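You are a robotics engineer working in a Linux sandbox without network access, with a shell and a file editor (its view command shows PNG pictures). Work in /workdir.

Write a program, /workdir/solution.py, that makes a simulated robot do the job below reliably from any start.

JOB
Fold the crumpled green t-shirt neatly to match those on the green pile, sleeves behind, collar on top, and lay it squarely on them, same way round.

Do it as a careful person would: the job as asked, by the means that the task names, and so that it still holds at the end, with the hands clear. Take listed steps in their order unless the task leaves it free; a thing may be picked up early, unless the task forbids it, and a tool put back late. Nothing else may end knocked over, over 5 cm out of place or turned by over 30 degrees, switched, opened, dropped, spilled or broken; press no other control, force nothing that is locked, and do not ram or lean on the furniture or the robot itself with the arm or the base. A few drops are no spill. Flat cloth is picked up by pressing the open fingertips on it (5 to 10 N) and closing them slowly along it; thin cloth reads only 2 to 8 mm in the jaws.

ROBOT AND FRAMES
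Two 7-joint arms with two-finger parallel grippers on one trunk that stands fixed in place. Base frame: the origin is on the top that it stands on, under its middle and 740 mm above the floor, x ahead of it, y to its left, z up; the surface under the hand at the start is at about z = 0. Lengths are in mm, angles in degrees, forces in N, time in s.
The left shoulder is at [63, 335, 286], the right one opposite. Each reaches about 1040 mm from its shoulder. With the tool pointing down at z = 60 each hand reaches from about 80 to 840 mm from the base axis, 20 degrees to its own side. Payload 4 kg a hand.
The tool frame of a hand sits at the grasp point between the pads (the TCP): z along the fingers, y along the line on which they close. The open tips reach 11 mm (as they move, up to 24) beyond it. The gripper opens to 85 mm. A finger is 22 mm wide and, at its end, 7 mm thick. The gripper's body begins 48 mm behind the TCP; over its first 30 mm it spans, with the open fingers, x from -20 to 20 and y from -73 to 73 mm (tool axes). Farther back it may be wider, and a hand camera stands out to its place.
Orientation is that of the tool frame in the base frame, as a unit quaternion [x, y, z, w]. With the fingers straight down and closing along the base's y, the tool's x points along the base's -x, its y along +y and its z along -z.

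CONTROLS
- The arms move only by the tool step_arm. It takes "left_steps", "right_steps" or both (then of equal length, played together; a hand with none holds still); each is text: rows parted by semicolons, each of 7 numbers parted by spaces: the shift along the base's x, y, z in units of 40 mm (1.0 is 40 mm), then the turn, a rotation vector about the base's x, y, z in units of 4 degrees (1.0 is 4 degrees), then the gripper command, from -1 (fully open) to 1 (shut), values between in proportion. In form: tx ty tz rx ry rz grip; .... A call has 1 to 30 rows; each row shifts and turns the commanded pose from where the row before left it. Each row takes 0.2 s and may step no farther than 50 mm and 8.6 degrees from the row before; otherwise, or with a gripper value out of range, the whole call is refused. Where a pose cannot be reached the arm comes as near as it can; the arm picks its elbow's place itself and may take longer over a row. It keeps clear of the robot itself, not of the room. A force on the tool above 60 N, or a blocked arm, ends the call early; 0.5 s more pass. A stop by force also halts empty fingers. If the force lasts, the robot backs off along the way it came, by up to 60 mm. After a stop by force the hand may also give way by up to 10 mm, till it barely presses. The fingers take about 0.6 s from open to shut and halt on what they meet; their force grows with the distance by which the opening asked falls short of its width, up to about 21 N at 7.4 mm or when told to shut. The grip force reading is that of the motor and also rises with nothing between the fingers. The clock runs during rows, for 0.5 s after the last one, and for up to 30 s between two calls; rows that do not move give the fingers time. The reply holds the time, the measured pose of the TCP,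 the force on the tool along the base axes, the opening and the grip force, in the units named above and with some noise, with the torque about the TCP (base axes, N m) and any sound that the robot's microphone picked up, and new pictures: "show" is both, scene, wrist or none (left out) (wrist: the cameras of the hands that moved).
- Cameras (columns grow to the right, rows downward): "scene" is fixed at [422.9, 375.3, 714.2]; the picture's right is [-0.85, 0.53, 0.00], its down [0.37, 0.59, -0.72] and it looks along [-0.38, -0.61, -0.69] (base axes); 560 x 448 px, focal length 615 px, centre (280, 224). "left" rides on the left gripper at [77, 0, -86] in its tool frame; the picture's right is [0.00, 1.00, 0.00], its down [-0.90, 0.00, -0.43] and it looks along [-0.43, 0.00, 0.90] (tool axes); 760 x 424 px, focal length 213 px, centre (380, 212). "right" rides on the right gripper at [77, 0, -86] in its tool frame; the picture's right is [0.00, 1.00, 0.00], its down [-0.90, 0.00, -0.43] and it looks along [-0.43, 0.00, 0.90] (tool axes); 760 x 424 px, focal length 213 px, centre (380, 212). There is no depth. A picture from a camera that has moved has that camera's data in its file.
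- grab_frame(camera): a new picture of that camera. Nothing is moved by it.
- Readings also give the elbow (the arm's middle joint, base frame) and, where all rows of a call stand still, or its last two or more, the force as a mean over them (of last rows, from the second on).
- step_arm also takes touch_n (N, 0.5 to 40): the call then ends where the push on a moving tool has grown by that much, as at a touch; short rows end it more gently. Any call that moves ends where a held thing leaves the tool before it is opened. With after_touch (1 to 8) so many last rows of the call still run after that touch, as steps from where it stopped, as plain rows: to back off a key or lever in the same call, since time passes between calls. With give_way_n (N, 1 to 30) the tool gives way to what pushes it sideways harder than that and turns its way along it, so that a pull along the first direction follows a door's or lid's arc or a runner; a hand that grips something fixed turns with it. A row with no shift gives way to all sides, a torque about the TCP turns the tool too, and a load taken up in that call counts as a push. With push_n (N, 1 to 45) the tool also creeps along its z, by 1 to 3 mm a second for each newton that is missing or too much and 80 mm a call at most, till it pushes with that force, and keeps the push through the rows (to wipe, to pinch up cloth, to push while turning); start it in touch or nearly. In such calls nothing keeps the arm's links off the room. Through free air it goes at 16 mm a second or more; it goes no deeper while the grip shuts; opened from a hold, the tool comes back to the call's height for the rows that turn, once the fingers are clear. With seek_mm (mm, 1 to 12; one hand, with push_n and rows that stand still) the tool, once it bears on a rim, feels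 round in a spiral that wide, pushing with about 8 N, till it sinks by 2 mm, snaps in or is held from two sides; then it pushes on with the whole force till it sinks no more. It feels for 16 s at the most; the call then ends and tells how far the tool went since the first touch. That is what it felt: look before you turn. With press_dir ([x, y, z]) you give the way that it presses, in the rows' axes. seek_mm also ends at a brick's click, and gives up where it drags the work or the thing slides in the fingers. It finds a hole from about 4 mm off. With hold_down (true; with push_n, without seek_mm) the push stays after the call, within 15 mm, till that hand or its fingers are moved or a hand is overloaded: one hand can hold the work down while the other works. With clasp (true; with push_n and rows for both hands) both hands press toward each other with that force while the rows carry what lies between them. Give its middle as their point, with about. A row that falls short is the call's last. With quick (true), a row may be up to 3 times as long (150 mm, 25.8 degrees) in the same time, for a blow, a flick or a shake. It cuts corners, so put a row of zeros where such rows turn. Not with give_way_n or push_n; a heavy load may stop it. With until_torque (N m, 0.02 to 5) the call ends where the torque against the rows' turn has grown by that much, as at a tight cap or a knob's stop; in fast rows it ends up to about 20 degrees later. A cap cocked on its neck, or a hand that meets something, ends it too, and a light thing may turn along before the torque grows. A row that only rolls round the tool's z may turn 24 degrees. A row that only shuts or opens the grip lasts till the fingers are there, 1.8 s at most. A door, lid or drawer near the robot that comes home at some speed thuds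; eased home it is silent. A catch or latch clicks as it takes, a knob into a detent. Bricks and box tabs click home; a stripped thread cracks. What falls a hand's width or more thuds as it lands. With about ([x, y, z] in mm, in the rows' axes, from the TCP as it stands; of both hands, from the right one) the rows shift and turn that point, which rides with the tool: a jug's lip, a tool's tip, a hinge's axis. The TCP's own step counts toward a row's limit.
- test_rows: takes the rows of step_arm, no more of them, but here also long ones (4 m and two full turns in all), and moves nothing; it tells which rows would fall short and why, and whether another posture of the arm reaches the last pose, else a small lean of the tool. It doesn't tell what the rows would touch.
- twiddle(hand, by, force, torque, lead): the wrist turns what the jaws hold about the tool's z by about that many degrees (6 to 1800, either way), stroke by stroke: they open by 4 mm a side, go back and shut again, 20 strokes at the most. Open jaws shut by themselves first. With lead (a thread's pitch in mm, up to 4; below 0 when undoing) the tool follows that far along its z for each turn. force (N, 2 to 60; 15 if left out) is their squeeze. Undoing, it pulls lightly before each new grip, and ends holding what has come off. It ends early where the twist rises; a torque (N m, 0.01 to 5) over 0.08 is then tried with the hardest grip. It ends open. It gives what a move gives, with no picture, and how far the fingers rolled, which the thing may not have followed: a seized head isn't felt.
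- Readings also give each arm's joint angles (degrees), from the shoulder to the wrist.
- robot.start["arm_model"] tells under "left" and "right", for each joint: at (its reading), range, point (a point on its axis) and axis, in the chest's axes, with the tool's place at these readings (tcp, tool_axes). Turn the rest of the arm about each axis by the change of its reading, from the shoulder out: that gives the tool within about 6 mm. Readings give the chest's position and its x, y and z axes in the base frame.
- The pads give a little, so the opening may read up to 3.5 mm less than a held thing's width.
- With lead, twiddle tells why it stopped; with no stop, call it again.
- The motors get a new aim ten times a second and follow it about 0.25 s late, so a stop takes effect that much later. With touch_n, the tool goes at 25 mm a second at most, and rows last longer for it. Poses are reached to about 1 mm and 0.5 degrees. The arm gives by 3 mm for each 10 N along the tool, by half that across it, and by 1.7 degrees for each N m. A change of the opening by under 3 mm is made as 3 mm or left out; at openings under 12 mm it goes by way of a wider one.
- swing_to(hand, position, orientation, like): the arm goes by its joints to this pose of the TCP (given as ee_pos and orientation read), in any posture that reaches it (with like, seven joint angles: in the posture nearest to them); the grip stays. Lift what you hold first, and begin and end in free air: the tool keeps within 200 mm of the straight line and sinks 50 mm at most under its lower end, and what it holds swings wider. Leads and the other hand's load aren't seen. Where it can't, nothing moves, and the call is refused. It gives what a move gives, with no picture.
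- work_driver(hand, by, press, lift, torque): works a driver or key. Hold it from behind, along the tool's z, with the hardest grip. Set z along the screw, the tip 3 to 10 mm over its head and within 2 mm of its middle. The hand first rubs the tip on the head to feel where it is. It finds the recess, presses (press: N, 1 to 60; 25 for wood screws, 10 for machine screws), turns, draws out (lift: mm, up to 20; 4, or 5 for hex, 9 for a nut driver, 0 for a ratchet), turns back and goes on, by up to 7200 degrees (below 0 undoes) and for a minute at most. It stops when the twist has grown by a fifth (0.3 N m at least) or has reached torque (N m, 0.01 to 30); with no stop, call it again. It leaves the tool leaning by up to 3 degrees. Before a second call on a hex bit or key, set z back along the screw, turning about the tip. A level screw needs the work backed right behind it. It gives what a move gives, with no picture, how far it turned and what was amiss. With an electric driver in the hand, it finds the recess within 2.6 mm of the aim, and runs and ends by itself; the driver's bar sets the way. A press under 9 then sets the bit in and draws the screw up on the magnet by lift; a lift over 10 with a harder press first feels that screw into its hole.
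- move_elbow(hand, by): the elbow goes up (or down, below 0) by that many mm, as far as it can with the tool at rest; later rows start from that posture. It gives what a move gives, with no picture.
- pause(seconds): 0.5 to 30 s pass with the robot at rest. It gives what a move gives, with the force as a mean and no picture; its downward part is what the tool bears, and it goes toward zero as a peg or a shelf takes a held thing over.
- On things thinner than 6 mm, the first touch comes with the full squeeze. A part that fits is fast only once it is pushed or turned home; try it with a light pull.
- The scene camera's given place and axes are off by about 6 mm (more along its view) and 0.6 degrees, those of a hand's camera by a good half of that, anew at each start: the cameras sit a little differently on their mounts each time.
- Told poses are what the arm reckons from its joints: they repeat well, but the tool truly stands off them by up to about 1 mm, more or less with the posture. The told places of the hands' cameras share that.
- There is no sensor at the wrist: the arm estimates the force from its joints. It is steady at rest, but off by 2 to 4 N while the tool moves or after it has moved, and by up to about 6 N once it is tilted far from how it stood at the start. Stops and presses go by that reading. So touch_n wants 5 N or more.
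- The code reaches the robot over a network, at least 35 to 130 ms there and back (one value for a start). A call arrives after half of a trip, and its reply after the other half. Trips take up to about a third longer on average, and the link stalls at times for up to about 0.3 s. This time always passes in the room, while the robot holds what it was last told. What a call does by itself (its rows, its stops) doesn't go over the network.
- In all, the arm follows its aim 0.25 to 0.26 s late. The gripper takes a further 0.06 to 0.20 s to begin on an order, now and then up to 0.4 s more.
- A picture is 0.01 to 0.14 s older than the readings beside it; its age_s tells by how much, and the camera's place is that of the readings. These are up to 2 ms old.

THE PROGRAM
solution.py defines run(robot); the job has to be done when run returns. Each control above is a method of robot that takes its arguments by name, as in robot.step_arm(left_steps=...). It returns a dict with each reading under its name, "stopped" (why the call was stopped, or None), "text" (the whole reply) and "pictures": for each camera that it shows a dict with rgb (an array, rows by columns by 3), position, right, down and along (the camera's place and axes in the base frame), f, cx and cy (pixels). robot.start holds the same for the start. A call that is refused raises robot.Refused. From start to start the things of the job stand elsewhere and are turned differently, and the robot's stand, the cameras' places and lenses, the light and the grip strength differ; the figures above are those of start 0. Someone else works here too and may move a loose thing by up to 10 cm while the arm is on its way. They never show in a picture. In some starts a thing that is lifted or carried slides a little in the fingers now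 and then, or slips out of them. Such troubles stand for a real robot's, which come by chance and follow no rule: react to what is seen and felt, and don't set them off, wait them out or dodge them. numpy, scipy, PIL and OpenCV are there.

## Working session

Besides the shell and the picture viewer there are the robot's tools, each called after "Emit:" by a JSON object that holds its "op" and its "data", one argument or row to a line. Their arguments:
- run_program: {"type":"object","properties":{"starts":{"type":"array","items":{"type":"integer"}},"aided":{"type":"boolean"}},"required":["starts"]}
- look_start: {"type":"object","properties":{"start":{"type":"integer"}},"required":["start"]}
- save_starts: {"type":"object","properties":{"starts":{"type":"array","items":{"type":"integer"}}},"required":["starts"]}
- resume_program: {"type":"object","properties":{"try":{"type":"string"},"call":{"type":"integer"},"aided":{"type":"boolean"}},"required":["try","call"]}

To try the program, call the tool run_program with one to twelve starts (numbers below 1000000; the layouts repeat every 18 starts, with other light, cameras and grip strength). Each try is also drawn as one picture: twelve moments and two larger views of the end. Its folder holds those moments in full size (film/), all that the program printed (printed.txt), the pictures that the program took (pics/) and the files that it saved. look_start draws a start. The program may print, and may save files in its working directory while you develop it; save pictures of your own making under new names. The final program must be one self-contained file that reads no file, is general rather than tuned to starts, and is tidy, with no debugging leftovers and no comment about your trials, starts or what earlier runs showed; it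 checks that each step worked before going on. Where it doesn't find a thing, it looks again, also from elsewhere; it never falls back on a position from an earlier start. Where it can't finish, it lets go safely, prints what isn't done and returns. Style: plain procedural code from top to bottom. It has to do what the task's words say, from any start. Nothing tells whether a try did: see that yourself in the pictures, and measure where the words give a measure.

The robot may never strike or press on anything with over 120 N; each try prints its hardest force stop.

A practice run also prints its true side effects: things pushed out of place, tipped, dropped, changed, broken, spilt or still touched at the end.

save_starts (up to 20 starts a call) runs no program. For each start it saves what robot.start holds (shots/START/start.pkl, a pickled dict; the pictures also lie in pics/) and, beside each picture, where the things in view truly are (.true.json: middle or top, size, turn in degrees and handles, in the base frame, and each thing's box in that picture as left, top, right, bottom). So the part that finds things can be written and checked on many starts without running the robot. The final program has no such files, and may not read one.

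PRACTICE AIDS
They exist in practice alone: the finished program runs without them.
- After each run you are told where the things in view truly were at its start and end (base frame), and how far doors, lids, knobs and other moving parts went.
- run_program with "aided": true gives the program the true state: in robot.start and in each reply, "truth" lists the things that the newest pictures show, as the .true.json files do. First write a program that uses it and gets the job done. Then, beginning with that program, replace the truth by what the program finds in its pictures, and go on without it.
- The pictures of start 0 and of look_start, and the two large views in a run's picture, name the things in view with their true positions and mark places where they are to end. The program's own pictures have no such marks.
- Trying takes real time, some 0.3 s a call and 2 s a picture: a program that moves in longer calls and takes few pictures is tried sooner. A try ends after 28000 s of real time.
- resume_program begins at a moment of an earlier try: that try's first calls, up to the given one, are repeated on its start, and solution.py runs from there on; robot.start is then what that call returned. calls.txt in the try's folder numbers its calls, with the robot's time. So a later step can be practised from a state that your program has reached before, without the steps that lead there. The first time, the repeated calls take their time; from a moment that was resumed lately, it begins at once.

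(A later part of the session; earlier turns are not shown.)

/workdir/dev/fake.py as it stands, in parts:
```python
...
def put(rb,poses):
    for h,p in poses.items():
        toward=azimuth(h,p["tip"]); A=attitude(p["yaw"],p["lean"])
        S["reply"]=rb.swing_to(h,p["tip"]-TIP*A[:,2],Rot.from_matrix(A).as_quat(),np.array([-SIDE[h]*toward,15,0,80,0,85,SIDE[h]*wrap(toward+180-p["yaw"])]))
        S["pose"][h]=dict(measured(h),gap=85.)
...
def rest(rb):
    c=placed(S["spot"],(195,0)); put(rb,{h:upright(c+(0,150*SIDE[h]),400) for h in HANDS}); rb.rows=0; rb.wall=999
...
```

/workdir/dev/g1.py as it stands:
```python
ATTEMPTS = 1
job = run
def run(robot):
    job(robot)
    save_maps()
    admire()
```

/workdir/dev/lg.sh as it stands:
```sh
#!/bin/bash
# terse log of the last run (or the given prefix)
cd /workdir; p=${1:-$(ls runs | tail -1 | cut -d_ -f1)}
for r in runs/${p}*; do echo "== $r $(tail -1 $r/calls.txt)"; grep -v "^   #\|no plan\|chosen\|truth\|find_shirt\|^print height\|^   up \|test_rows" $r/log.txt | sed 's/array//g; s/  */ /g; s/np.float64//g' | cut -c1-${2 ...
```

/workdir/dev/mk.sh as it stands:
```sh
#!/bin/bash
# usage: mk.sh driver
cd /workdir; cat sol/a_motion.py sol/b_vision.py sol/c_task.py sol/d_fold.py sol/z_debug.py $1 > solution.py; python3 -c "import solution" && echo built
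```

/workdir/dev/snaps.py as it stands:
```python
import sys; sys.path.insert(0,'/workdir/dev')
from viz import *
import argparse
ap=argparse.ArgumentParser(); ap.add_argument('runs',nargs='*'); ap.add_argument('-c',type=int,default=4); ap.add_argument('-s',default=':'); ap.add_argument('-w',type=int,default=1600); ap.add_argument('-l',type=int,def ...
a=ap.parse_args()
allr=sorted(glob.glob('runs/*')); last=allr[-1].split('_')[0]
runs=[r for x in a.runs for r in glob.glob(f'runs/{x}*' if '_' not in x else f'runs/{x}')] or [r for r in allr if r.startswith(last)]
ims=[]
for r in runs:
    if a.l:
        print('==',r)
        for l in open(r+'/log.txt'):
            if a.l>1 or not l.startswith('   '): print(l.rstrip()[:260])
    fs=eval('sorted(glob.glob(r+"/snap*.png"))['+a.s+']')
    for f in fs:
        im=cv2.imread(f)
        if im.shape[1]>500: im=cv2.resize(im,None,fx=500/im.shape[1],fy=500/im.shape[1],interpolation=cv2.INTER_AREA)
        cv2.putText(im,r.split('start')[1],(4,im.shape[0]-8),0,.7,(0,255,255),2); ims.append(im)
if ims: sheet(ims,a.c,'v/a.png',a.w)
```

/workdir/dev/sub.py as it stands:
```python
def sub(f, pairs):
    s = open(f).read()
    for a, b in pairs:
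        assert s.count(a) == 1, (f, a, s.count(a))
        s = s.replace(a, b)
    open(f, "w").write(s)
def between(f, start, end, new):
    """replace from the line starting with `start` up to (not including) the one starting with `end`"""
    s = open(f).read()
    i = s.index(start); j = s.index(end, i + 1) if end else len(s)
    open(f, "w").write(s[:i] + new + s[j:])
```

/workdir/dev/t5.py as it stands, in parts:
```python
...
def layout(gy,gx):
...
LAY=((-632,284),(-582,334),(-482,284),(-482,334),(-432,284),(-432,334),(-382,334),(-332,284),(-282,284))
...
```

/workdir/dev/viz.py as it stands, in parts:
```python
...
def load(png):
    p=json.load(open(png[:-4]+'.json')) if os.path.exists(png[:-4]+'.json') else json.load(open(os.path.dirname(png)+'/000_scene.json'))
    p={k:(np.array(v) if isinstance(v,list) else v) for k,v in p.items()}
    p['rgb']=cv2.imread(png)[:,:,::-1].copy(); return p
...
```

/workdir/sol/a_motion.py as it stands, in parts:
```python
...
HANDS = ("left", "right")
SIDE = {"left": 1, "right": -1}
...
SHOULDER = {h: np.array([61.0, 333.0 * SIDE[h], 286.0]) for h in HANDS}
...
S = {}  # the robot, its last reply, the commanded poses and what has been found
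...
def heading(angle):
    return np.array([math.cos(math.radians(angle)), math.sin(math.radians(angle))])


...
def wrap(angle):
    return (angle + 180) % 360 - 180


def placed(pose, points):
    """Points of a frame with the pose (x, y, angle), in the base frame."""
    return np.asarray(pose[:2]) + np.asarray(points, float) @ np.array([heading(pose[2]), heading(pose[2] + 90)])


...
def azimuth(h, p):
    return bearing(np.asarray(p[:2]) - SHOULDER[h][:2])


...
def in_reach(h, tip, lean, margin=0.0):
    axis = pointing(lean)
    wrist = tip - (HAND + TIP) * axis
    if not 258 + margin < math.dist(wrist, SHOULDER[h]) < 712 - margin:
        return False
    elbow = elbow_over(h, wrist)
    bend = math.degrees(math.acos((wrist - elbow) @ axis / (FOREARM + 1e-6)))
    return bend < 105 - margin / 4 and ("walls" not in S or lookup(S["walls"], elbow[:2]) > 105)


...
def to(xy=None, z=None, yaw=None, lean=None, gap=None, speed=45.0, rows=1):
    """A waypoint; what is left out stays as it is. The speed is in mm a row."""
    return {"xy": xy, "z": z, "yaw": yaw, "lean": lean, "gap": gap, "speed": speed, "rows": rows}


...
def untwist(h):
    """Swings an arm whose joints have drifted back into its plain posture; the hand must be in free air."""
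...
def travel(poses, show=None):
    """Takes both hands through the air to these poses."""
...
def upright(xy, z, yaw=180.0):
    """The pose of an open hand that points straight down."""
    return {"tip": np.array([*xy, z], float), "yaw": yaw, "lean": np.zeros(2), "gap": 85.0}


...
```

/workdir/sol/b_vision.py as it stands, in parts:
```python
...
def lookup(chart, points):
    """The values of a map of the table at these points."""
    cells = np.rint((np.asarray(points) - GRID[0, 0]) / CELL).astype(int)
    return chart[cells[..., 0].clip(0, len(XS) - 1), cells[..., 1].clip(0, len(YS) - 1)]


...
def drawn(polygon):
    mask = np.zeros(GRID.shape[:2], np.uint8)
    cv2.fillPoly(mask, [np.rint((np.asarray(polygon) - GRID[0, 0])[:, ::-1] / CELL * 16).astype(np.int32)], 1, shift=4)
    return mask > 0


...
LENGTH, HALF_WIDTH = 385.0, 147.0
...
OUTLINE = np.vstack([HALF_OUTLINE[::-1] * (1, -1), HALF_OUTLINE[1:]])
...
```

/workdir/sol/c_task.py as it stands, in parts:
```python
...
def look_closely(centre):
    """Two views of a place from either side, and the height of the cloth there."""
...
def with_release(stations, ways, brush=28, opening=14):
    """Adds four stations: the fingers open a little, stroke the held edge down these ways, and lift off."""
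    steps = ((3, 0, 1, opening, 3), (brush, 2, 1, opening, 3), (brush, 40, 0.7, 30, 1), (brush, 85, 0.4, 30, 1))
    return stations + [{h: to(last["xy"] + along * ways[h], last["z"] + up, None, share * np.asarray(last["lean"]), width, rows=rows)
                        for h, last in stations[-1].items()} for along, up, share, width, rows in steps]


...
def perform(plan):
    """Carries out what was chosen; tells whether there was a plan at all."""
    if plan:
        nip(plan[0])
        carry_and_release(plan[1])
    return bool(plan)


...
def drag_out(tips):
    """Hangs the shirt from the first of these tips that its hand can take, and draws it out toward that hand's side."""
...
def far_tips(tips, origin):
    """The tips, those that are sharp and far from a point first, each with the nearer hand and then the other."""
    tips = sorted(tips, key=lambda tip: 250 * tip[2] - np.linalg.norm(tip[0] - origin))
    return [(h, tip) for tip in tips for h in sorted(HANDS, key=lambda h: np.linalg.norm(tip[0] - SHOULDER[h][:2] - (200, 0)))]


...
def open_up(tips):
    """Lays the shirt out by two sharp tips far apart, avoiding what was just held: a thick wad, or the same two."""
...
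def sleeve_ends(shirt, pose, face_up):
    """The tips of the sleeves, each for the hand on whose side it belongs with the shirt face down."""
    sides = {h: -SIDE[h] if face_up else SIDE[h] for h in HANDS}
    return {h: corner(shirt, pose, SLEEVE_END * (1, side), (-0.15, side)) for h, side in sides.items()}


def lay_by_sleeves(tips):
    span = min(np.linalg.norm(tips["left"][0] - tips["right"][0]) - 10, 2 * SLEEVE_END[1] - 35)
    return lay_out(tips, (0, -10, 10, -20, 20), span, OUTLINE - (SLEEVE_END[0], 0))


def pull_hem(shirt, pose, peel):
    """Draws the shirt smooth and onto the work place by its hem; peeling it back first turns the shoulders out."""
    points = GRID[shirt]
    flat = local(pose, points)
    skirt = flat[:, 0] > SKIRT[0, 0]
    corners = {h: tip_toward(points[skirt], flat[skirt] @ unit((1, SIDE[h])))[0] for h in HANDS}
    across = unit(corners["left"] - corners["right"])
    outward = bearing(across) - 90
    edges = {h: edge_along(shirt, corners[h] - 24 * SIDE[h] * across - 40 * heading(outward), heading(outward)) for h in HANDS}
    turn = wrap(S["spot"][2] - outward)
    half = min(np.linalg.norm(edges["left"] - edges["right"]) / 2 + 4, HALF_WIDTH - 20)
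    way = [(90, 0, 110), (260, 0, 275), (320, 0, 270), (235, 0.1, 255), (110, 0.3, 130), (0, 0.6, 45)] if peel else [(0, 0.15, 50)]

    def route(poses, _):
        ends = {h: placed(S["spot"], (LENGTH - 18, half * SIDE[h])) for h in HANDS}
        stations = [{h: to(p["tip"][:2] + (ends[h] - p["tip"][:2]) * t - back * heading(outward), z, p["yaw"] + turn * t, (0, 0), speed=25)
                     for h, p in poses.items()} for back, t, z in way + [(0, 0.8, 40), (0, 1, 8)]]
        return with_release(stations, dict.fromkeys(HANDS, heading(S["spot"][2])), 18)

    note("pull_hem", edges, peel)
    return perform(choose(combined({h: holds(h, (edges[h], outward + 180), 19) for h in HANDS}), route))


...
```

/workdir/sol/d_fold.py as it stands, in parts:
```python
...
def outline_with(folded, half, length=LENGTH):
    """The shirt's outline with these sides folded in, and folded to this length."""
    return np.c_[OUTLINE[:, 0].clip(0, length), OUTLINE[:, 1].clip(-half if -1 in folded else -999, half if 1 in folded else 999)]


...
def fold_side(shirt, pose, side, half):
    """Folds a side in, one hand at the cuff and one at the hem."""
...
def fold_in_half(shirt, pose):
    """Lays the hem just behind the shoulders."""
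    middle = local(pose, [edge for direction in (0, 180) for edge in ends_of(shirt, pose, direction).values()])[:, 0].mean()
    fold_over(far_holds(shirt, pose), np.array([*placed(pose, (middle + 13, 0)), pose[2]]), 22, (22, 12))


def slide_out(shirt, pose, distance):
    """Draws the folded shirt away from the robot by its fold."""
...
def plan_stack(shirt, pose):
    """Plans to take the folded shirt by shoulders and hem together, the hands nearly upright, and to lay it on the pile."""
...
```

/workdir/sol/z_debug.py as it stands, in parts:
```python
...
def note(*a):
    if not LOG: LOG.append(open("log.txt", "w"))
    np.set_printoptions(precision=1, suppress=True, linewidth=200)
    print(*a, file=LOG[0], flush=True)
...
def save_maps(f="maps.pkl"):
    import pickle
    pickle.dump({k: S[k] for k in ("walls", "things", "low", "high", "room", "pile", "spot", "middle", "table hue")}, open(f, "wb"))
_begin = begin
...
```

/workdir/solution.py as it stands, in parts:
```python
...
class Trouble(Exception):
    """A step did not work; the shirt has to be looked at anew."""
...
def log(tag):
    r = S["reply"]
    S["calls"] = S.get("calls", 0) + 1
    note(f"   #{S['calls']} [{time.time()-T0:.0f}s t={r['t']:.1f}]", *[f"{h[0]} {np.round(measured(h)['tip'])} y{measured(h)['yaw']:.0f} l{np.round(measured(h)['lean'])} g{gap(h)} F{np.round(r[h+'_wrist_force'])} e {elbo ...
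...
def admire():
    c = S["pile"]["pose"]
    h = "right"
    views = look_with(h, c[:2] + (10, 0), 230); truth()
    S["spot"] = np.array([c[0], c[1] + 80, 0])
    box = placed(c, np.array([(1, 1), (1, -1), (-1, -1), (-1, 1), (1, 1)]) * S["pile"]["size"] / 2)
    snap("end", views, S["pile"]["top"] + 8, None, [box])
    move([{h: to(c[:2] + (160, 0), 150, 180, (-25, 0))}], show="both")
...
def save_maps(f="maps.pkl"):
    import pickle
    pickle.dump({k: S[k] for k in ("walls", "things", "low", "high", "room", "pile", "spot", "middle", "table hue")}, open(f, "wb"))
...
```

View /workdir/v/a.png

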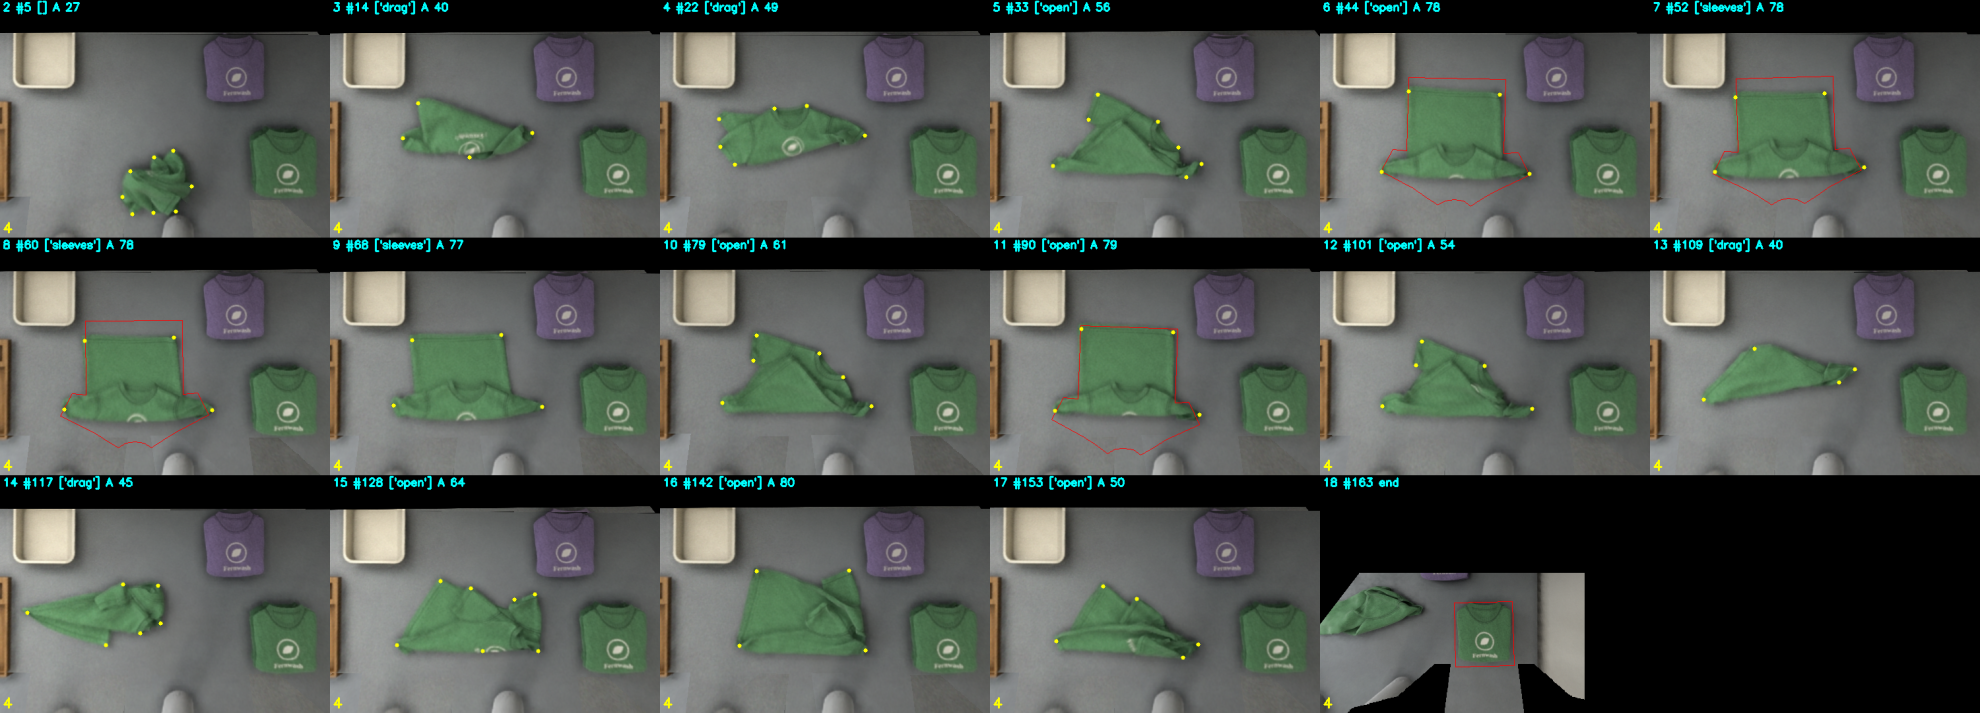

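```bash
cd /workdir; python3 - <<'EOF'
import sys; sys.path.insert(0,'dev')
from sub import *
sub("sol/a_motion.py", [('''    return bend < 105 - margin / 4 and ("walls" not in S or lookup(S["walls"], elbow[:2]) > 105)
''','''    tipped_back = (SHOULDER[h] - elbow)[:2] @ heading(azimuth(h, wrist))
    return bend < 105 - margin / 4 and tipped_back < (max(25, lookup(S["walls"], SHOULDER[h][:2]) - 130) if "walls" in S else 25)
''')])
between("sol/c_task.py", '''    turn = wrap(S["spot"][2] - outward)''', '''    note("pull_hem"''', '''    ends = {h: placed(S["spot"], (LENGTH - 18, (HALF_WIDTH - 23) * SIDE[h])) for h in HANDS}
    turn = wrap(S["spot"][2] - outward)
    radius = min(LENGTH - 18 - flat[:, 0].min(), 262)
    early = max(0.1, 1 - 45 / np.linalg.norm(sum(ends[h] - edges[h] for h in HANDS) / 2 + 18 * heading(outward)))
    way = [(0, early / 4, 50), (0, early, 45)]
    if peel:
        way += [(back, early, z) for back, z in ((90, 120), (radius, radius + 18), (radius + 55, radius + 12), (radius - 20, radius), (100, 130))]

    def route(poses, _):
        stations = [{h: to(p["tip"][:2] + (ends[h] - p["tip"][:2]) * t - back * heading(outward + turn), z, p["yaw"] + turn * t, (0, 0), speed=25)
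                     for h, p in poses.items()} for back, t, z in way + [(0, 0.5 + early / 2, 42), (0, 1, 8)]]
        return with_release(stations, dict.fromkeys(HANDS, heading(S["spot"][2])), 18)

''')
sub("sol/z_debug.py", [('for k in ("walls", "things", "low", "high", "room", "pile", "spot", "middle", "table hue")}', 'for k in ("walls", "things", "low", "high", "room", "pile", "spot", "middle", "table hue") if k in S}')])
EOF
cat > dev/t9.py <<'EOF'
"""whole chains offline, with the elbow drift carried from step to step"""
from t5 import *
M.print_height=lambda *a:60
M.note=lambda *a: print("   ",*a) if "WALL" in str(a[0]) or "no plan" in str(a[0]) or "-v" in sys.argv else None
def hover():
    c=placed(S["spot"],(195,0)); travel({h:upright(c+(0,150*SIDE[h]),400) for h in HANDS})
    for h in HANDS: untwist(h)
for gy,gx in LAY:
    rb=layout(gy,gx); pose=S["spot"].copy(); print("==",gy,gx,pose)
    yc=gy+420
    put(rb,{"left":upright((459,yc+88),400),"right":upright((438,max(yc-463,gy-40)),400)})
    pk=lambda d:(drawn(placed(pose+(d,0,0),outline_with([1,-1],88,203))),pose+(d,0,0))
    def T():
        if not perform(plan_stack(*pk(0))):
            slide_out(*pk(0),110); hover(); return perform(plan_stack(*pk(110)))
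    def tip(dx,dy,a): return (placed(pose,(dx,dy)),a,0)
    b=pose-(110,0,0); yb=OUTLINE.copy(); yb[:,0]=yb[:,0].clip(125)
    ops=[("pile",lambda:look_closely(S["pile"]["pose"][:2]) and None)]
    ops+=[(f"drag{k}",lambda k=k:drag_out(far_tips([tip(*k)],0))) for k in ((-80,0,0),(100,-100,120),(120,250,-90),(120,-250,90))]
    ops+=[("open",lambda:open_up([tip(130,230,-90),tip(130,-230,90)]))]
    ops+=[("sleeves",lambda:lay_by_sleeves(sleeve_ends(drawn(placed(b,yb)),b,0))),("peel",lambda:pull_hem(drawn(placed(b,yb)),b,True)),
      ("parity",lambda:drag_out(sleeve_ends(drawn(placed(pose,OUTLINE)),pose,1).items())),
      ("+",lambda:fold_side(drawn(placed(pose,OUTLINE)),pose,1,88)),("-",lambda:fold_side(drawn(placed(pose,OUTLINE)),pose,-1,88)),("B",lambda:fold_in_half(drawn(placed(pose,outline_with([1,-1],88))),pose)),
      ("pile2",lambda:look_closely(S["pile"]["pose"][:2]) and None),("T",T),("insp",lambda:look_closely(S["pile"]["pose"][:2]) and None),("off",take_off_pile)]
    S["let go"]=[]; out=[]
    for name,f in ops:
        rb.wall=999
        try:
            r=f()
            if name!="T": hover()
            out.append(f"{name}:{'FAIL' if r is False else ''}{rb.wall:.0f}")
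        except Trouble as e:
            out.append(f"{name}:TROUBLE {e}"); rest(rb)
    print(" ".join(out))
EOF
dev/mk.sh dev/g1.py; cd dev; time python3 t9.py 2>&1 | cut -c1-400
```

```text
built
== -632 284 [ 212. -212.    0.]
       no plan 0 2
       no plan 0 0
pile:86 drag(-80, 0, 0):129 drag(100, -100, 120):129 drag(120, 250, -90):143 drag(120, -250, 90):133 open:70 sleeves:23 peel:26 parity:143 +:66 -:72 B:14 pile2:86 T:25 insp:29 off:87
== -582 334 [ 236. -164.    0.]
pile:84 drag(-80, 0, 0):179 drag(100, -100, 120):191 drag(120, 250, -90):165 drag(120, -250, 90):195 open:41 sleeves:49 peel:40 parity:143 +:82 -:86 B:40 pile2:84 T:25 insp:31 off:87
== -482 284 [212. -60.   0.]
pile:84 drag(-80, 0, 0):163 drag(100, -100, 120):163 drag(120, 250, -90):113 drag(120, -250, 90):165 open:19 sleeves:80 peel:18 parity:113 +:56 -:62 B:14 pile2:84 T:25 insp:29 off:102
== -482 334 [260. -60.   0.]
pile:84 drag(-80, 0, 0):165 drag(100, -100, 120):165 drag(120, 250, -90):113 drag(120, -250, 90):171 open:25 sleeves:78 peel:16 parity:113 +:64 -:68 B:16 pile2:84 T:31 insp:37 off:85
== -432 284 [212. -12.   0.]
pile:84 drag(-80, 0, 0):163 drag(100, -100, 120):165 drag(120, 250, -90):147 drag(120, -250, 90):167 open:76 sleeves:78 peel:18 parity:143 +:62 -:66 B:22 pile2:84 T:25 insp:29 off:87
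== -432 334 [260. -12.   0.]
pile:84 drag(-80, 0, 0):165 drag(100, -100, 120):167 drag(120, 250, -90):63 drag(120, -250, 90):171 open:80 sleeves:80 peel:20 parity:63 +:68 -:70 B:16 pile2:86 T:31 insp:37 off:87
== -382 334 [260.  36.   0.]
pile:84 drag(-80, 0, 0):97 drag(100, -100, 120):169 drag(120, 250, -90):97 drag(120, -250, 90):167 open:17 sleeves:82 peel:16 parity:95 +:64 -:60 B:16 pile2:86 T:31 insp:37 off:102
== -332 284 [212.  84.   0.]
pile:84 drag(-80, 0, 0):127 drag(100, -100, 120):143 drag(120, 250, -90):126 drag(120, -250, 90):143 open:17 sleeves:78 peel:26 parity:120 +:74 -:74 B:14 pile2:59 T:31 insp:37 off:102
== -282 284 [212. 140.   0.]
pile:84 drag(-80, 0, 0):78 drag(100, -100, 120):78 drag(120, 250, -90):78 drag(120, -250, 90):93 open:17 sleeves:80 peel:14 parity:70 +:64 -:66 B:14 pile2:53 T:23 insp:29 off:75
real	1m17.279s
user	1m17.001s
sys	0m0.168s
```

```bash
cd /workdir; cat > dev/g1.py <<'EOF'
ATTEMPTS = 1
job = run
_pull_hem = pull_hem
def pull_hem(*a):
    if not _pull_hem(*a): raise Trouble("DEV pull_hem had no plan")
    return True
_survey = survey
def survey():
    _survey(); save_maps()
def run(robot):
    job(robot)
    if "spot" in S: admire()
EOF
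cat > dev/res.sh <<'EOF'
#!/bin/bash
# usage: res.sh RUN [extra driver]  -> solution.py that goes on with RUN's maps
cd /workdir; cat dev/g1.py > /tmp/drv.py; cat >> /tmp/drv.py <<EOT
_begin2 = begin
def begin(robot):
    import pickle
    _begin2(robot); S.update(pickle.load(open("/workdir/runs/$1/maps.pkl", "rb"))); save_maps()
EOT
[ -n "$2" ] && cat $2 >> /tmp/drv.py
dev/mk.sh /tmp/drv.py
EOF
cat > dev/at.py <<'EOF'
"""call numbers of the looks of a run"""
import sys,re
r='/workdir/runs/'+sys.argv[1]
calls=[(int(l.split()[0]),float(l.split()[1]),l.split()[3]) for l in open(r+'/calls.txt') if l[0].isdigit()]
t=0
for l in open(r+'/log.txt'):
    m=re.match(r'   #(\d+) \[\d+s t=([\d.]+)\]',l)
    if m: n,t=m.group(1),float(m.group(2))
    if l.startswith(("SPREAD","CHECK","pile","INSPECT","TROUBLE")):
        print("call",min((c for c in calls if c[2]!='test_rows'),key=lambda c:abs(c[1]-t))[0],"#"+n,"t",t,l[:40].strip())
EOF
chmod +x dev/res.sh; python3 dev/at.py 046_start4 | head -8; dev/res.sh 046_start4
```

```text
call 3 #3 t 10.9 pile 52 (array([ 277.3, -636.4, -178.5])
call 5 #5 t 17.6 SPREAD [] None skirt 0.44 [-110.5 -355.6
call 15 #14 t 47.8 SPREAD ['drag'] None skirt 0.68 [ 47.4 -
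call 24 #22 t 75.8 SPREAD ['drag'] None skirt 0.66 [655.4 -
call 38 #33 t 111.3 SPREAD ['open'] None skirt 0.63 [ 617.6
call 52 #44 t 145.9 SPREAD ['open'] [ 136.1 -199.8   -1.4] s
call 64 #52 t 176.1 SPREAD ['sleeves'] [ 139.7 -212.2    1.7
call 74 #60 t 206.4 SPREAD ['sleeves'] [ 121.6 -202.5    0.4
built
```

Emit:
{"op": "resume_program", "data": {
  "try": "046_start4",
  "call": 52,
  "aided": true
}}

```text
start 4: the program ran to its end; ended at 326 s after 63 calls; force stops 0; side effects: none; picture: runs/047_start4/film.png
truly, at the start (base frame, mm): green t-shirt middle [207.0, -274.0, 22.0], its own corners (two of the hem, then the upper outer ends) [[143.0, -309.0, 17.0], [152.0, -278.0, 2.0], [205.0, -303.0, 1.0], [174.0, -163.0, 1.0]], the middle of its top edge [245.0, -265.0, 4.0], 23% lying open; folded green t-shirt middle [284.0, -632.0, 51.0], turned -90.0 degrees; folded green t-shirt middle [279.0, -631.0, 30.0], turned -89.0 degrees; folded green t-shirt middle [285.0, -637.0, 10.0], turned -91.0 degrees; folded purple t-shirt middle [554.0, -496.0, 30.0], turned -89.0 degrees; folded purple t-shirt middle [560.0, -502.0, 10.0], turned -91.0 degrees; peg basket middle [575.0, 60.0, 25.0], turned -90.0 degrees
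truly, at the end (base frame, mm): green t-shirt middle [265.0, -637.0, 75.0], its own corners (two of the hem, then the upper outer ends) [[355.0, -599.0, 83.0], [358.0, -681.0, 77.0], [259.0, -608.0, 73.0], [275.0, -671.0, 74.0]], the middle of its top edge [343.0, -642.0, 68.0], 27% lying open; folded green t-shirt middle [301.0, -626.0, 51.0], turned -97.0 degrees; folded green t-shirt middle [295.0, -625.0, 30.0], turned -96.0 degrees; folded green t-shirt middle [299.0, -631.0, 10.0], turned -98.0 degrees; folded purple t-shirt middle [554.0, -496.0, 30.0], turned -89.0 degrees; folded purple t-shirt middle [560.0, -502.0, 10.0], turned -91.0 degrees; guest tray middle [305.0, 280.0, 13.0], turned -90.0 degrees; guest soap middle [315.0, 492.0, 26.0], turned -94.0 degrees; guest soap middle [225.0, 460.0, 26.0], turned -99.0 degrees; guest soap middle [225.0, 524.0, 26.0], turned -89.0 degrees; guest soap middle [315.0, 556.0, 26.0], turned -84.0 degrees; guest soap middle [225.0, 588.0, 26.0], turned -79.0 degrees
The shirt is folded and lies on the pile.
```

```bash
cd /workdir; dev/lg.sh; python3 dev/snaps.py -c 4 -w 1800
```

```text
== runs/047_start4 115 325.8 s step_arm
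SPREAD [] [ 136.3 -202.6 -1.1] skirt 0.88 [ 98. -186.3 -2.3] yoke 0.5 [ 452.3 -304.4 146.4] area 78580 []
 flat? 0.6448813378283654 [-106.3 10.5] 211.74299199813805 [ 99.2 -198.9 -1.6] [ 204. -212. 0.]
pull_hem {'left': ([489.3, -87.4]), 'right': ([ 479.2, -311.2])} True
SPREAD ['hem'] [ 207.5 -228.7 1.2] skirt 0.98 [ 205.1 -214.6 -0.2] yoke 0.97 [ 207.5 -228.7 1.2] area 113064 [3.6, 3.2]
 flat? 0.9481424148606811 [ 1.1 -3.7] 210.85851200274467 [ 205.8 -225.4 1. ] [ 204. -212. 0.]
CHECK a side fold [ 209.3 -220.3 -0.8] 0.9 0.933 50:-133/87 110:-228/84 180:-139/85 250:-136/88 310:-134/86 370:-133/85 u 7/384
CHECK a side fold [ 212.2 -196.8 -5.2] 0.97 0.957 50:-85/90 110:-87/87 180:-86/86 250:-89/88 310:-88/86 370:-84/89 u 5/386
CHECK the last fold [ 216.1 -195.9 -5.6] 0.96 0.945 50:-90/92 110:-90/91 180:-89/88 u 8/199
pile 52 (([ 277.2, -636.4, -178.5]), ([193.9, 176.8]))
CHECK the folded shirt [ 215.3 -196.4 -5.5] 0.97 0.945 50:-90/92 110:-90/91 180:-89/88 u 7/199
CHECK the folded shirt [ 326.9 -206. -5.7] 0.97 0.955 50:-89/94 110:-90/92 180:-91/90 u 5/200
INSPECT 84 52 382 533 overhang 17 shift [9.3 6. ]
```

View /workdir/v/a.png

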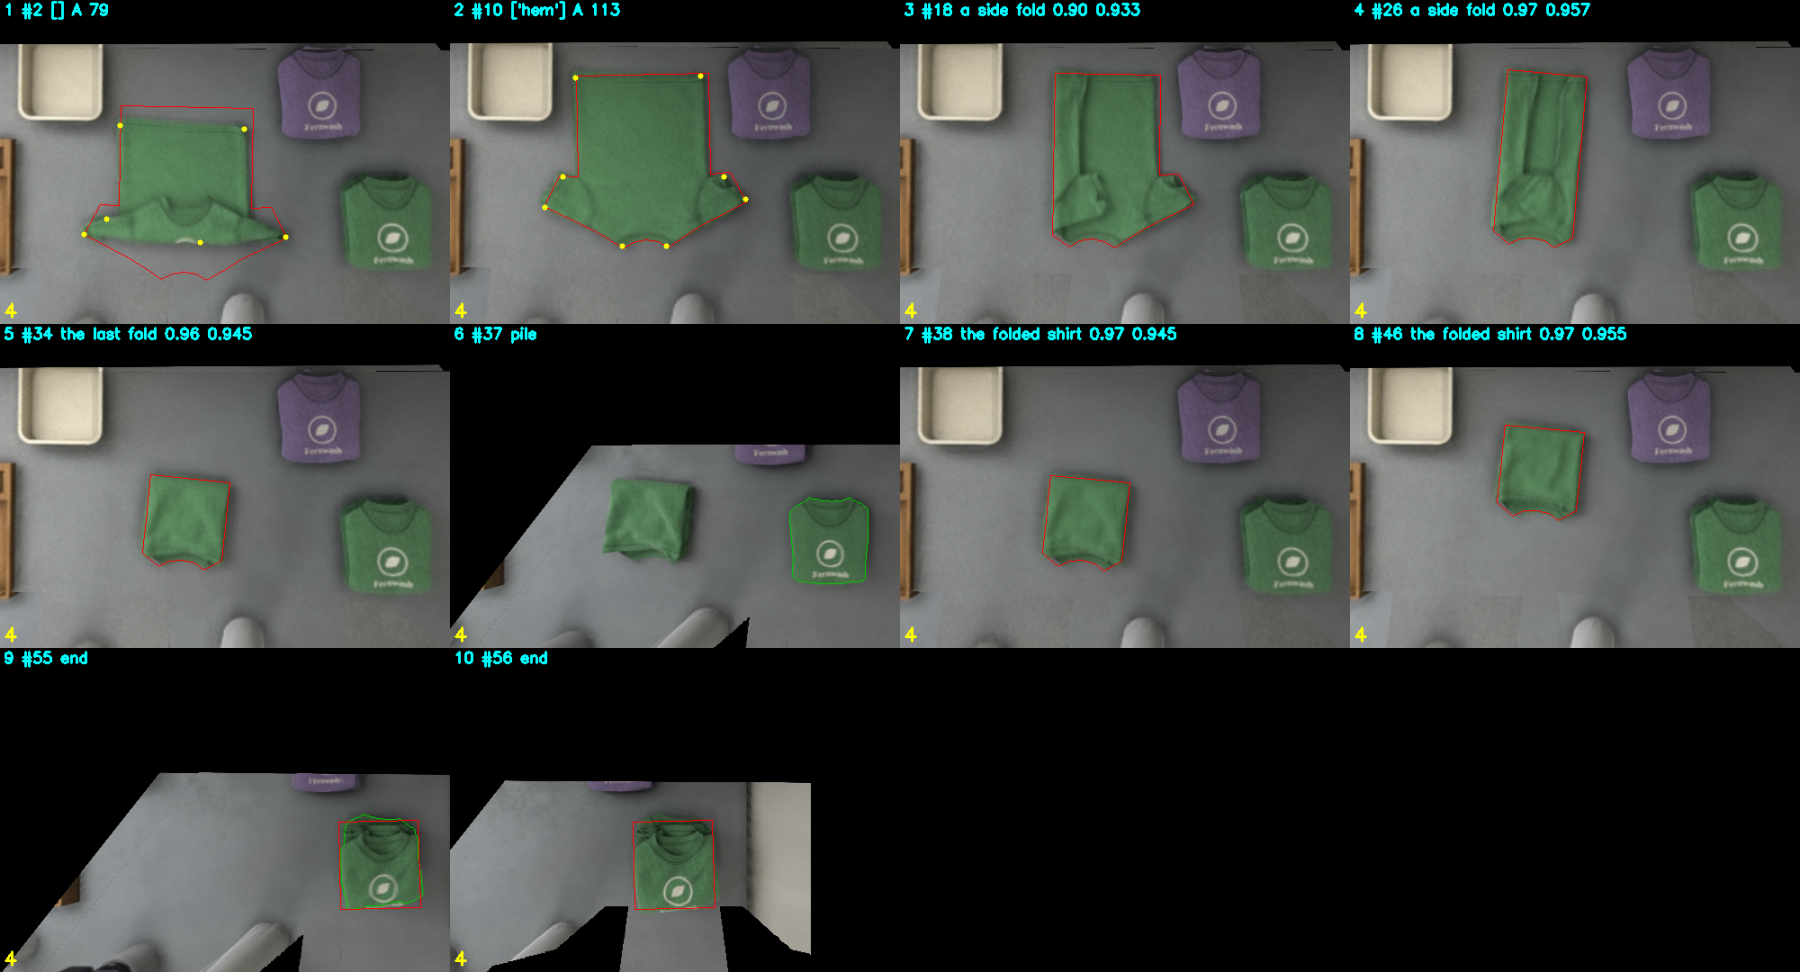

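```bash
cd /workdir; ls; wc -l sol/*.py; ls runs | tail -5; cat dev/lg.sh dev/mk.sh dev/res.sh dev/g1.py
```

```text
cache
dev
pics
runs
shots
sol
solution.py
start0
v
  417 sol/a_motion.py
  312 sol/b_vision.py
  418 sol/c_task.py
  242 sol/d_fold.py
   81 sol/z_debug.py
 1470 total
044_start0
045_start1
046_start12
046_start4
047_start4
#!/bin/bash
# terse log of the last run (or the given prefix)
cd /workdir; p=${1:-$(ls runs | tail -1 | cut -d_ -f1)}
for r in runs/${p}*; do echo "== $r $(tail -1 $r/calls.txt)"; grep -v "^   #\|no plan\|chosen\|truth\|find_shirt\|^print height\|^   up \|test_rows" $r/log.txt | sed 's/array//g; s/  */ /g; s/np.float64//g' | cut -c1-${2:-150}; done
#!/bin/bash
# usage: mk.sh driver
cd /workdir; cat sol/a_motion.py sol/b_vision.py sol/c_task.py sol/d_fold.py sol/z_debug.py $1 > solution.py; python3 -c "import solution" && echo built
#!/bin/bash
# usage: res.sh RUN [extra driver]  -> solution.py that goes on with RUN's maps
cd /workdir; cat dev/g1.py > /tmp/drv.py; cat >> /tmp/drv.py <<EOT
_begin2 = begin
def begin(robot):
    import pickle
    _begin2(robot); S.update(pickle.load(open("/workdir/runs/$1/maps.pkl", "rb"))); save_maps()
EOT
[ -n "$2" ] && cat $2 >> /tmp/drv.py
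dev/mk.sh /tmp/drv.py
ATTEMPTS = 1
job = run
_pull_hem = pull_hem
def pull_hem(*a):
    if not _pull_hem(*a): raise Trouble("DEV pull_hem had no plan")
    return True
_survey = survey
def survey():
    _survey(); save_maps()
def run(robot):
    job(robot)
    if "spot" in S: admire()
```

```bash
cd /workdir; cat sol/d_fold.py
```

```text
# ---------------------------------------------------------------- folding

def fold_route(poses, line, land, lean):
    """Stations that carry the held edge over a fold line, given as a pose whose axis points to that edge.

    The hands tip over with the cloth: early where that takes an arm toward its own side, else late.
    """
    out = heading(line[2])
    stations = []
    for t in np.arange(1, 7) / 6:
        stations.append({})
        for h, p in poses.items():
            radius = local(line, p["tip"][:2])[0]
            xy = p["tip"][:2] - out * radius * (1 - math.cos(math.pi * t))
            z = 6 + (land - 6) * t + (3 + 0.8 * radius) * math.sin(math.pi * t)
            share = t ** (2.5 ** (out[1] * SIDE[h]))
            yaw = p["yaw"] + 2 * t * wrap(line[2] + 180 - p["inward"])
            stations[-1][h] = to(xy, z, yaw, p["lean"] * (1 - share) + (p["wanted"] + out * lean) * share, speed=25)
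    return with_release(stations, dict.fromkeys(HANDS, -out))


def fold_over(choices, line, land, leans):
    """Folds the cloth over a line with the best of these holds."""
    if not perform(choose(choices, lambda held, lean: fold_route(held, line, land, lean), leans)):
        raise Trouble("the hands cannot reach the edge that is to be folded")


def outline_with(folded, half, length=LENGTH):
    """The shirt's outline with these sides folded in, and folded to this length."""
    return np.c_[OUTLINE[:, 0].clip(0, length), OUTLINE[:, 1].clip(-half if -1 in folded else -999, half if 1 in folded else 999)]


def check(pose, outline, what, least=0.88):
    """Looks whether the shirt has this outline; gives its patch and its pose."""
    views, shirt = look()
    pose, fit = settle(shirt, closed(outline), pose)
    share = overlap(shirt, placed(pose, outline))
    note("CHECK", what, pose, round(fit, 2), round(share, 3), widths(shirt, pose))
    snap(f"{what} {fit:.2f} {share:.3f}", views, 4, None, [placed(pose, closed(outline))])
    if share < least:
        raise Trouble(what + " did not come out right")
    return shirt, pose


def fold_side(shirt, pose, side, half):
    """Folds a side in, one hand at the cuff and one at the hem."""
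    out = pose[2] + 90 * side
    cuff, hem = (edge_along(shirt, placed(pose, (u, 0)), heading(out)) for u in (118, LENGTH - 27))
    choices = []
    for h, k in OTHER.items():
        choices += combined({h: [hold for lean in (0, 15) for hold in holds(h, (cuff, out + 180), 19, lean * heading(pose[2]))],
                             k: [hold for skew in (0, 15, 30) for hold in holds(k, (hem, out + 180 + side * skew), 19, cost=skew)]})
    fold_over(choices, np.array([*placed(pose, (100, side * (half + 2))), out - 2 * side]), 14, (32, 22, 12))


def ends_of(shirt, pose, direction):
    """For each hand, the point of the narrowed shirt's far (direction 0) or near end (180) on that hand's side."""
    return {h: edge_along(shirt, placed(pose, (140, 62 * SIDE[h])), heading(pose[2] + direction), 300) for h in HANDS}


def far_holds(shirt, pose):
    """The ways in which both hands can hold the far end of the narrowed shirt, leaning apart."""
    return combined({h: [hold for skew in (0, 25) for lean in (10, 20) for hold in
                         holds(h, (edge, pose[2] + 180 + skew * SIDE[h]), 22, lean * heading(pose[2] - 90 * SIDE[h]), cost=skew)]
                     for h, edge in ends_of(shirt, pose, 0).items()})


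def fold_in_half(shirt, pose):
    """Lays the hem just behind the shoulders."""
    middle = local(pose, [edge for direction in (0, 180) for edge in ends_of(shirt, pose, direction).values()])[:, 0].mean()
    fold_over(far_holds(shirt, pose), np.array([*placed(pose, (middle + 13, 0)), pose[2]]), 22, (22, 12))


def slide_out(shirt, pose, distance):
    """Draws the folded shirt away from the robot by its fold."""
    def route(poses, _):
        stations = [{h: to(p["tip"][:2] + distance * t * heading(pose[2]), z, lean=p["lean"], speed=15) for h, p in poses.items()} for t, z in ((0.2, 20), (1, 8))]
        return with_release(stations, dict.fromkeys(HANDS, heading(pose[2])), 18, 18)

    if not perform(choose(far_holds(shirt, pose), route)):
        raise Trouble("the hands cannot reach the folded shirt")


def find_pile_again():
    """Measures the pile anew, since it may have been moved."""
    pile = measure_pile(S["pile"]["pose"][:2])
    if pile:
        S["pile"] = pile
    else:
        look()
        find_pile(pictures())


def fold(shirt, pose):
    """Folds the flat shirt to the size of the pile; gives its pose."""
    length, half = S["pile"]["size"] * (1, 0.5)
    folded = []
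    for side in (1, -1):
        fold_side(shirt, pose, side, half)
        folded.append(side)
        shirt, pose = check(pose, outline_with(folded, half), "a side fold")
    fold_in_half(shirt, pose)
    return check(pose, outline_with(folded, half, length + 6), "the last fold")[1]


# ---------------------------------------------------------------- onto the pile

def stack_route(poses, package, hang, leans):
    """Stations that lift the folded shirt by its shoulders and lay it on the pile, turned over.

    Each hand has two leans for the pile: one toward the other hand, and one back toward the fold.
    """
    pile, top = S["pile"]["pose"], S["pile"]["top"]
    turn = wrap(pile[2] + 180 - package[2])
    held = {h: local(package, p["tip"][:2]) for h, p in poses.items()}
    stations = [{h: to(placed(package, (u + along * hang, v)), up * hang, speed=25) for h, (u, v) in held.items()}
                for along, up in ((0.1, 0.35), (0.4, 0.8), (0.8, 1.15))]
    stations.append({h: to(z=top + hang + 45, rows=3) for h in HANDS})
    way = [(hang / 2, hang + 45, 0.2), (hang + 8, hang + 45, 0.6), (hang + 8, hang, 0.6)]
    way += [(hang * (1 - math.sin(a)), 20 + (hang - 22) * math.cos(a), 0.6 + 0.8 * a / math.pi) for a in np.radians([20, 40, 55, 70, 82, 90])]
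    for along, z, t in way:
        stations.append({h: to(placed(pile, held[h] * (1, -1) + (along + 11, 0)), top + z, p["yaw"] + turn,
                               placed((0, 0, pile[2]), (t * leans[h][1], SIDE[h] * leans[h][0])), speed=30 if z > hang else 20, rows=2)
                         for h, p in poses.items()})
    return with_release(stations, dict.fromkeys(HANDS, -heading(pile[2])), 45, 18)


def plan_stack(shirt, pose):
    """Plans to take the folded shirt by shoulders and hem together, the hands nearly upright, and to lay it on the pile."""
    flat = local(pose, GRID[shirt])
    low, high = flat.min(axis=0), flat.max(axis=0)
    package = np.array([*placed(pose, (low + high) / 2), pose[2]])
    options = {}
    for h, edge in ends_of(shirt, np.array([*placed(package, (-140, 0)), pose[2]]), 180).items():
        options[h] = [hold for skew in (0, 15) for lean in (0, 10) for hold in
                      holds(h, (edge, pose[2] - skew * SIDE[h]), 44, lean * heading(pose[2] - (90 + skew) * SIDE[h]), 5, skew / 3, -8)
                      if np.linalg.norm(hold["lean"]) < 15]
    leans = [{"left": (left, back), "right": (right, 28)} for back in (28, 10, 0) for left, right in ((10, 10), (22, 0), (0, 22), (36, 0))]
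    return choose(combined(options), lambda held, lean: stack_route(held, package, high[0] - low[0] - 47, lean), leans)


def stack(pose):
    """Lays the folded shirt on the pile; where it lies too near the robot for that, it is drawn out first."""
    find_pile_again()
    length, half = S["pile"]["size"] * (1, 0.5)
    for distance in (110, 0):
        shirt, pose = check(pose, outline_with((1, -1), half, length + 6), "the folded shirt")
        if perform(plan_stack(shirt, pose)):
            return
        if distance:
            slide_out(shirt, pose, distance)
            pose[:2] = placed(pose, (distance, 0))
    raise Trouble("the hands cannot both reach the pile")


def inspect():
    """Checks that the shirt lies on the pile, within its edges, with the print where the pile has it."""
    pile = S["pile"]
    views, top = look_closely(pile["pose"][:2])
    green = green_map(views, top - 14)[0]
    patch = max(patches(green) or [green], key=lambda patch: (patch & pile["mask"]).sum())
    white = print_on(views, patch, top)
    snap("end", views, top - 14, patch, [placed(pile["pose"], np.array([(1, 1), (1, -1), (-1, -1), (-1, 1), (1, 1)]) * pile["size"] / 2)])
    if not 8 < top - pile["top"] < 45 or len(white) < 0.5 * len(pile["print"]):
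        note("INSPECT", top, pile["top"], len(white), len(pile["print"]))
        raise Trouble("the shirt does not lie face up on the pile")
    overhang = (abs(local(pile["pose"], GRID[patch])) - pile["size"] / 2).max()
    shift = local(pile["pose"], white.mean(axis=0)) - local(pile["pose"], pile["print"].mean(axis=0))
    note("INSPECT", top, pile["top"], len(white), len(pile["print"]), "overhang", round(overhang), "shift", shift)
    if overhang > 22 or abs(shift).max() > 28:
        raise Trouble("the shirt does not lie squarely on the pile")


# ---------------------------------------------------------------- the job

def put_down():
    """Lets go of the shirt, if it is held: where it is if that is low over the table, else on a free lane."""
    high = [h for h in HANDS if holding(h) and S["pose"][h]["tip"][2] > 45]
    high = sorted(high, key=lambda h: abs(S["pose"][h]["tip"][1] - S["middle"]))[:1]
    free = [h for h in HANDS if h not in high]
    play([{h: to(gap=max(30, S["pose"][h]["gap"]), rows=4) for h in free}, {h: to(z=max(S["pose"][h]["tip"][2], 180)) for h in free}])
    for h in free:
        untwist(h)
    for h in high:
        stations = drag_route(h)[1:]
        poses = aside({h: arrived(S["pose"][h], stations[0][h])}, stations)
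        move([{h: to(z=max(S["pose"][h]["tip"][2], 300))}])
        travel(poses)
        carry_and_release(stations)


def take_off_pile():
    """Pinches up a shirt that lies badly on the pile, and draws it out on the table."""
    pile = S["pile"]
    h = "right" if pile["pose"][1] < 0 else "left"
    stations = drag_route(h)
    stations[0] = {h: to(z=400)}
    map_room(pile["mask"], [])
    choices = [dict(hold, tip=hold["tip"] + (0, 0, pile["top"] + 4)) for turn in (0, 90, 180, 270)
               for hold in holds(h, (pile["pose"][:2], pile["pose"][2] + turn), 30, tilt=0)]
    perform(choose(combined({h: choices}), lambda held, _: stations))


def fetch():
    """Makes sure that the shirt lies on the table."""
    try:
        look()
    except Trouble:
        take_off_pile()


def begin(robot):
    S.update(robot=robot, reply=robot.start, chest=np.array(robot.start["chest position"]))
    S["model"] = {h: {key: np.array(value, float) for key, value in robot.start["arm_model"][h].items()} for h in HANDS}
    S["pose"] = {h: dict(measured(h), gap=gap(h)) for h in HANDS}
    S["middle"] = np.mean([S["pose"][h]["tip"][1] for h in HANDS])


def run(robot):
    begin(robot)
    for attempt in range(ATTEMPTS):
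        try:
            if attempt:
                put_down()
            if "spot" in S:
                fetch()
            else:
                survey()
            stack(fold(*spread()))
            inspect()
            print("The shirt is folded and lies on the pile.")
            return
        except (Trouble, robot.Refused) as trouble:
            note("TROUBLE", trouble)
            print("Starting over:", trouble)
    try:
        put_down()
    except (Trouble, robot.Refused):
        play([dict.fromkeys(HANDS, to(gap=85, rows=4))])
    print("Not done: the shirt is not folded on the pile.")
```

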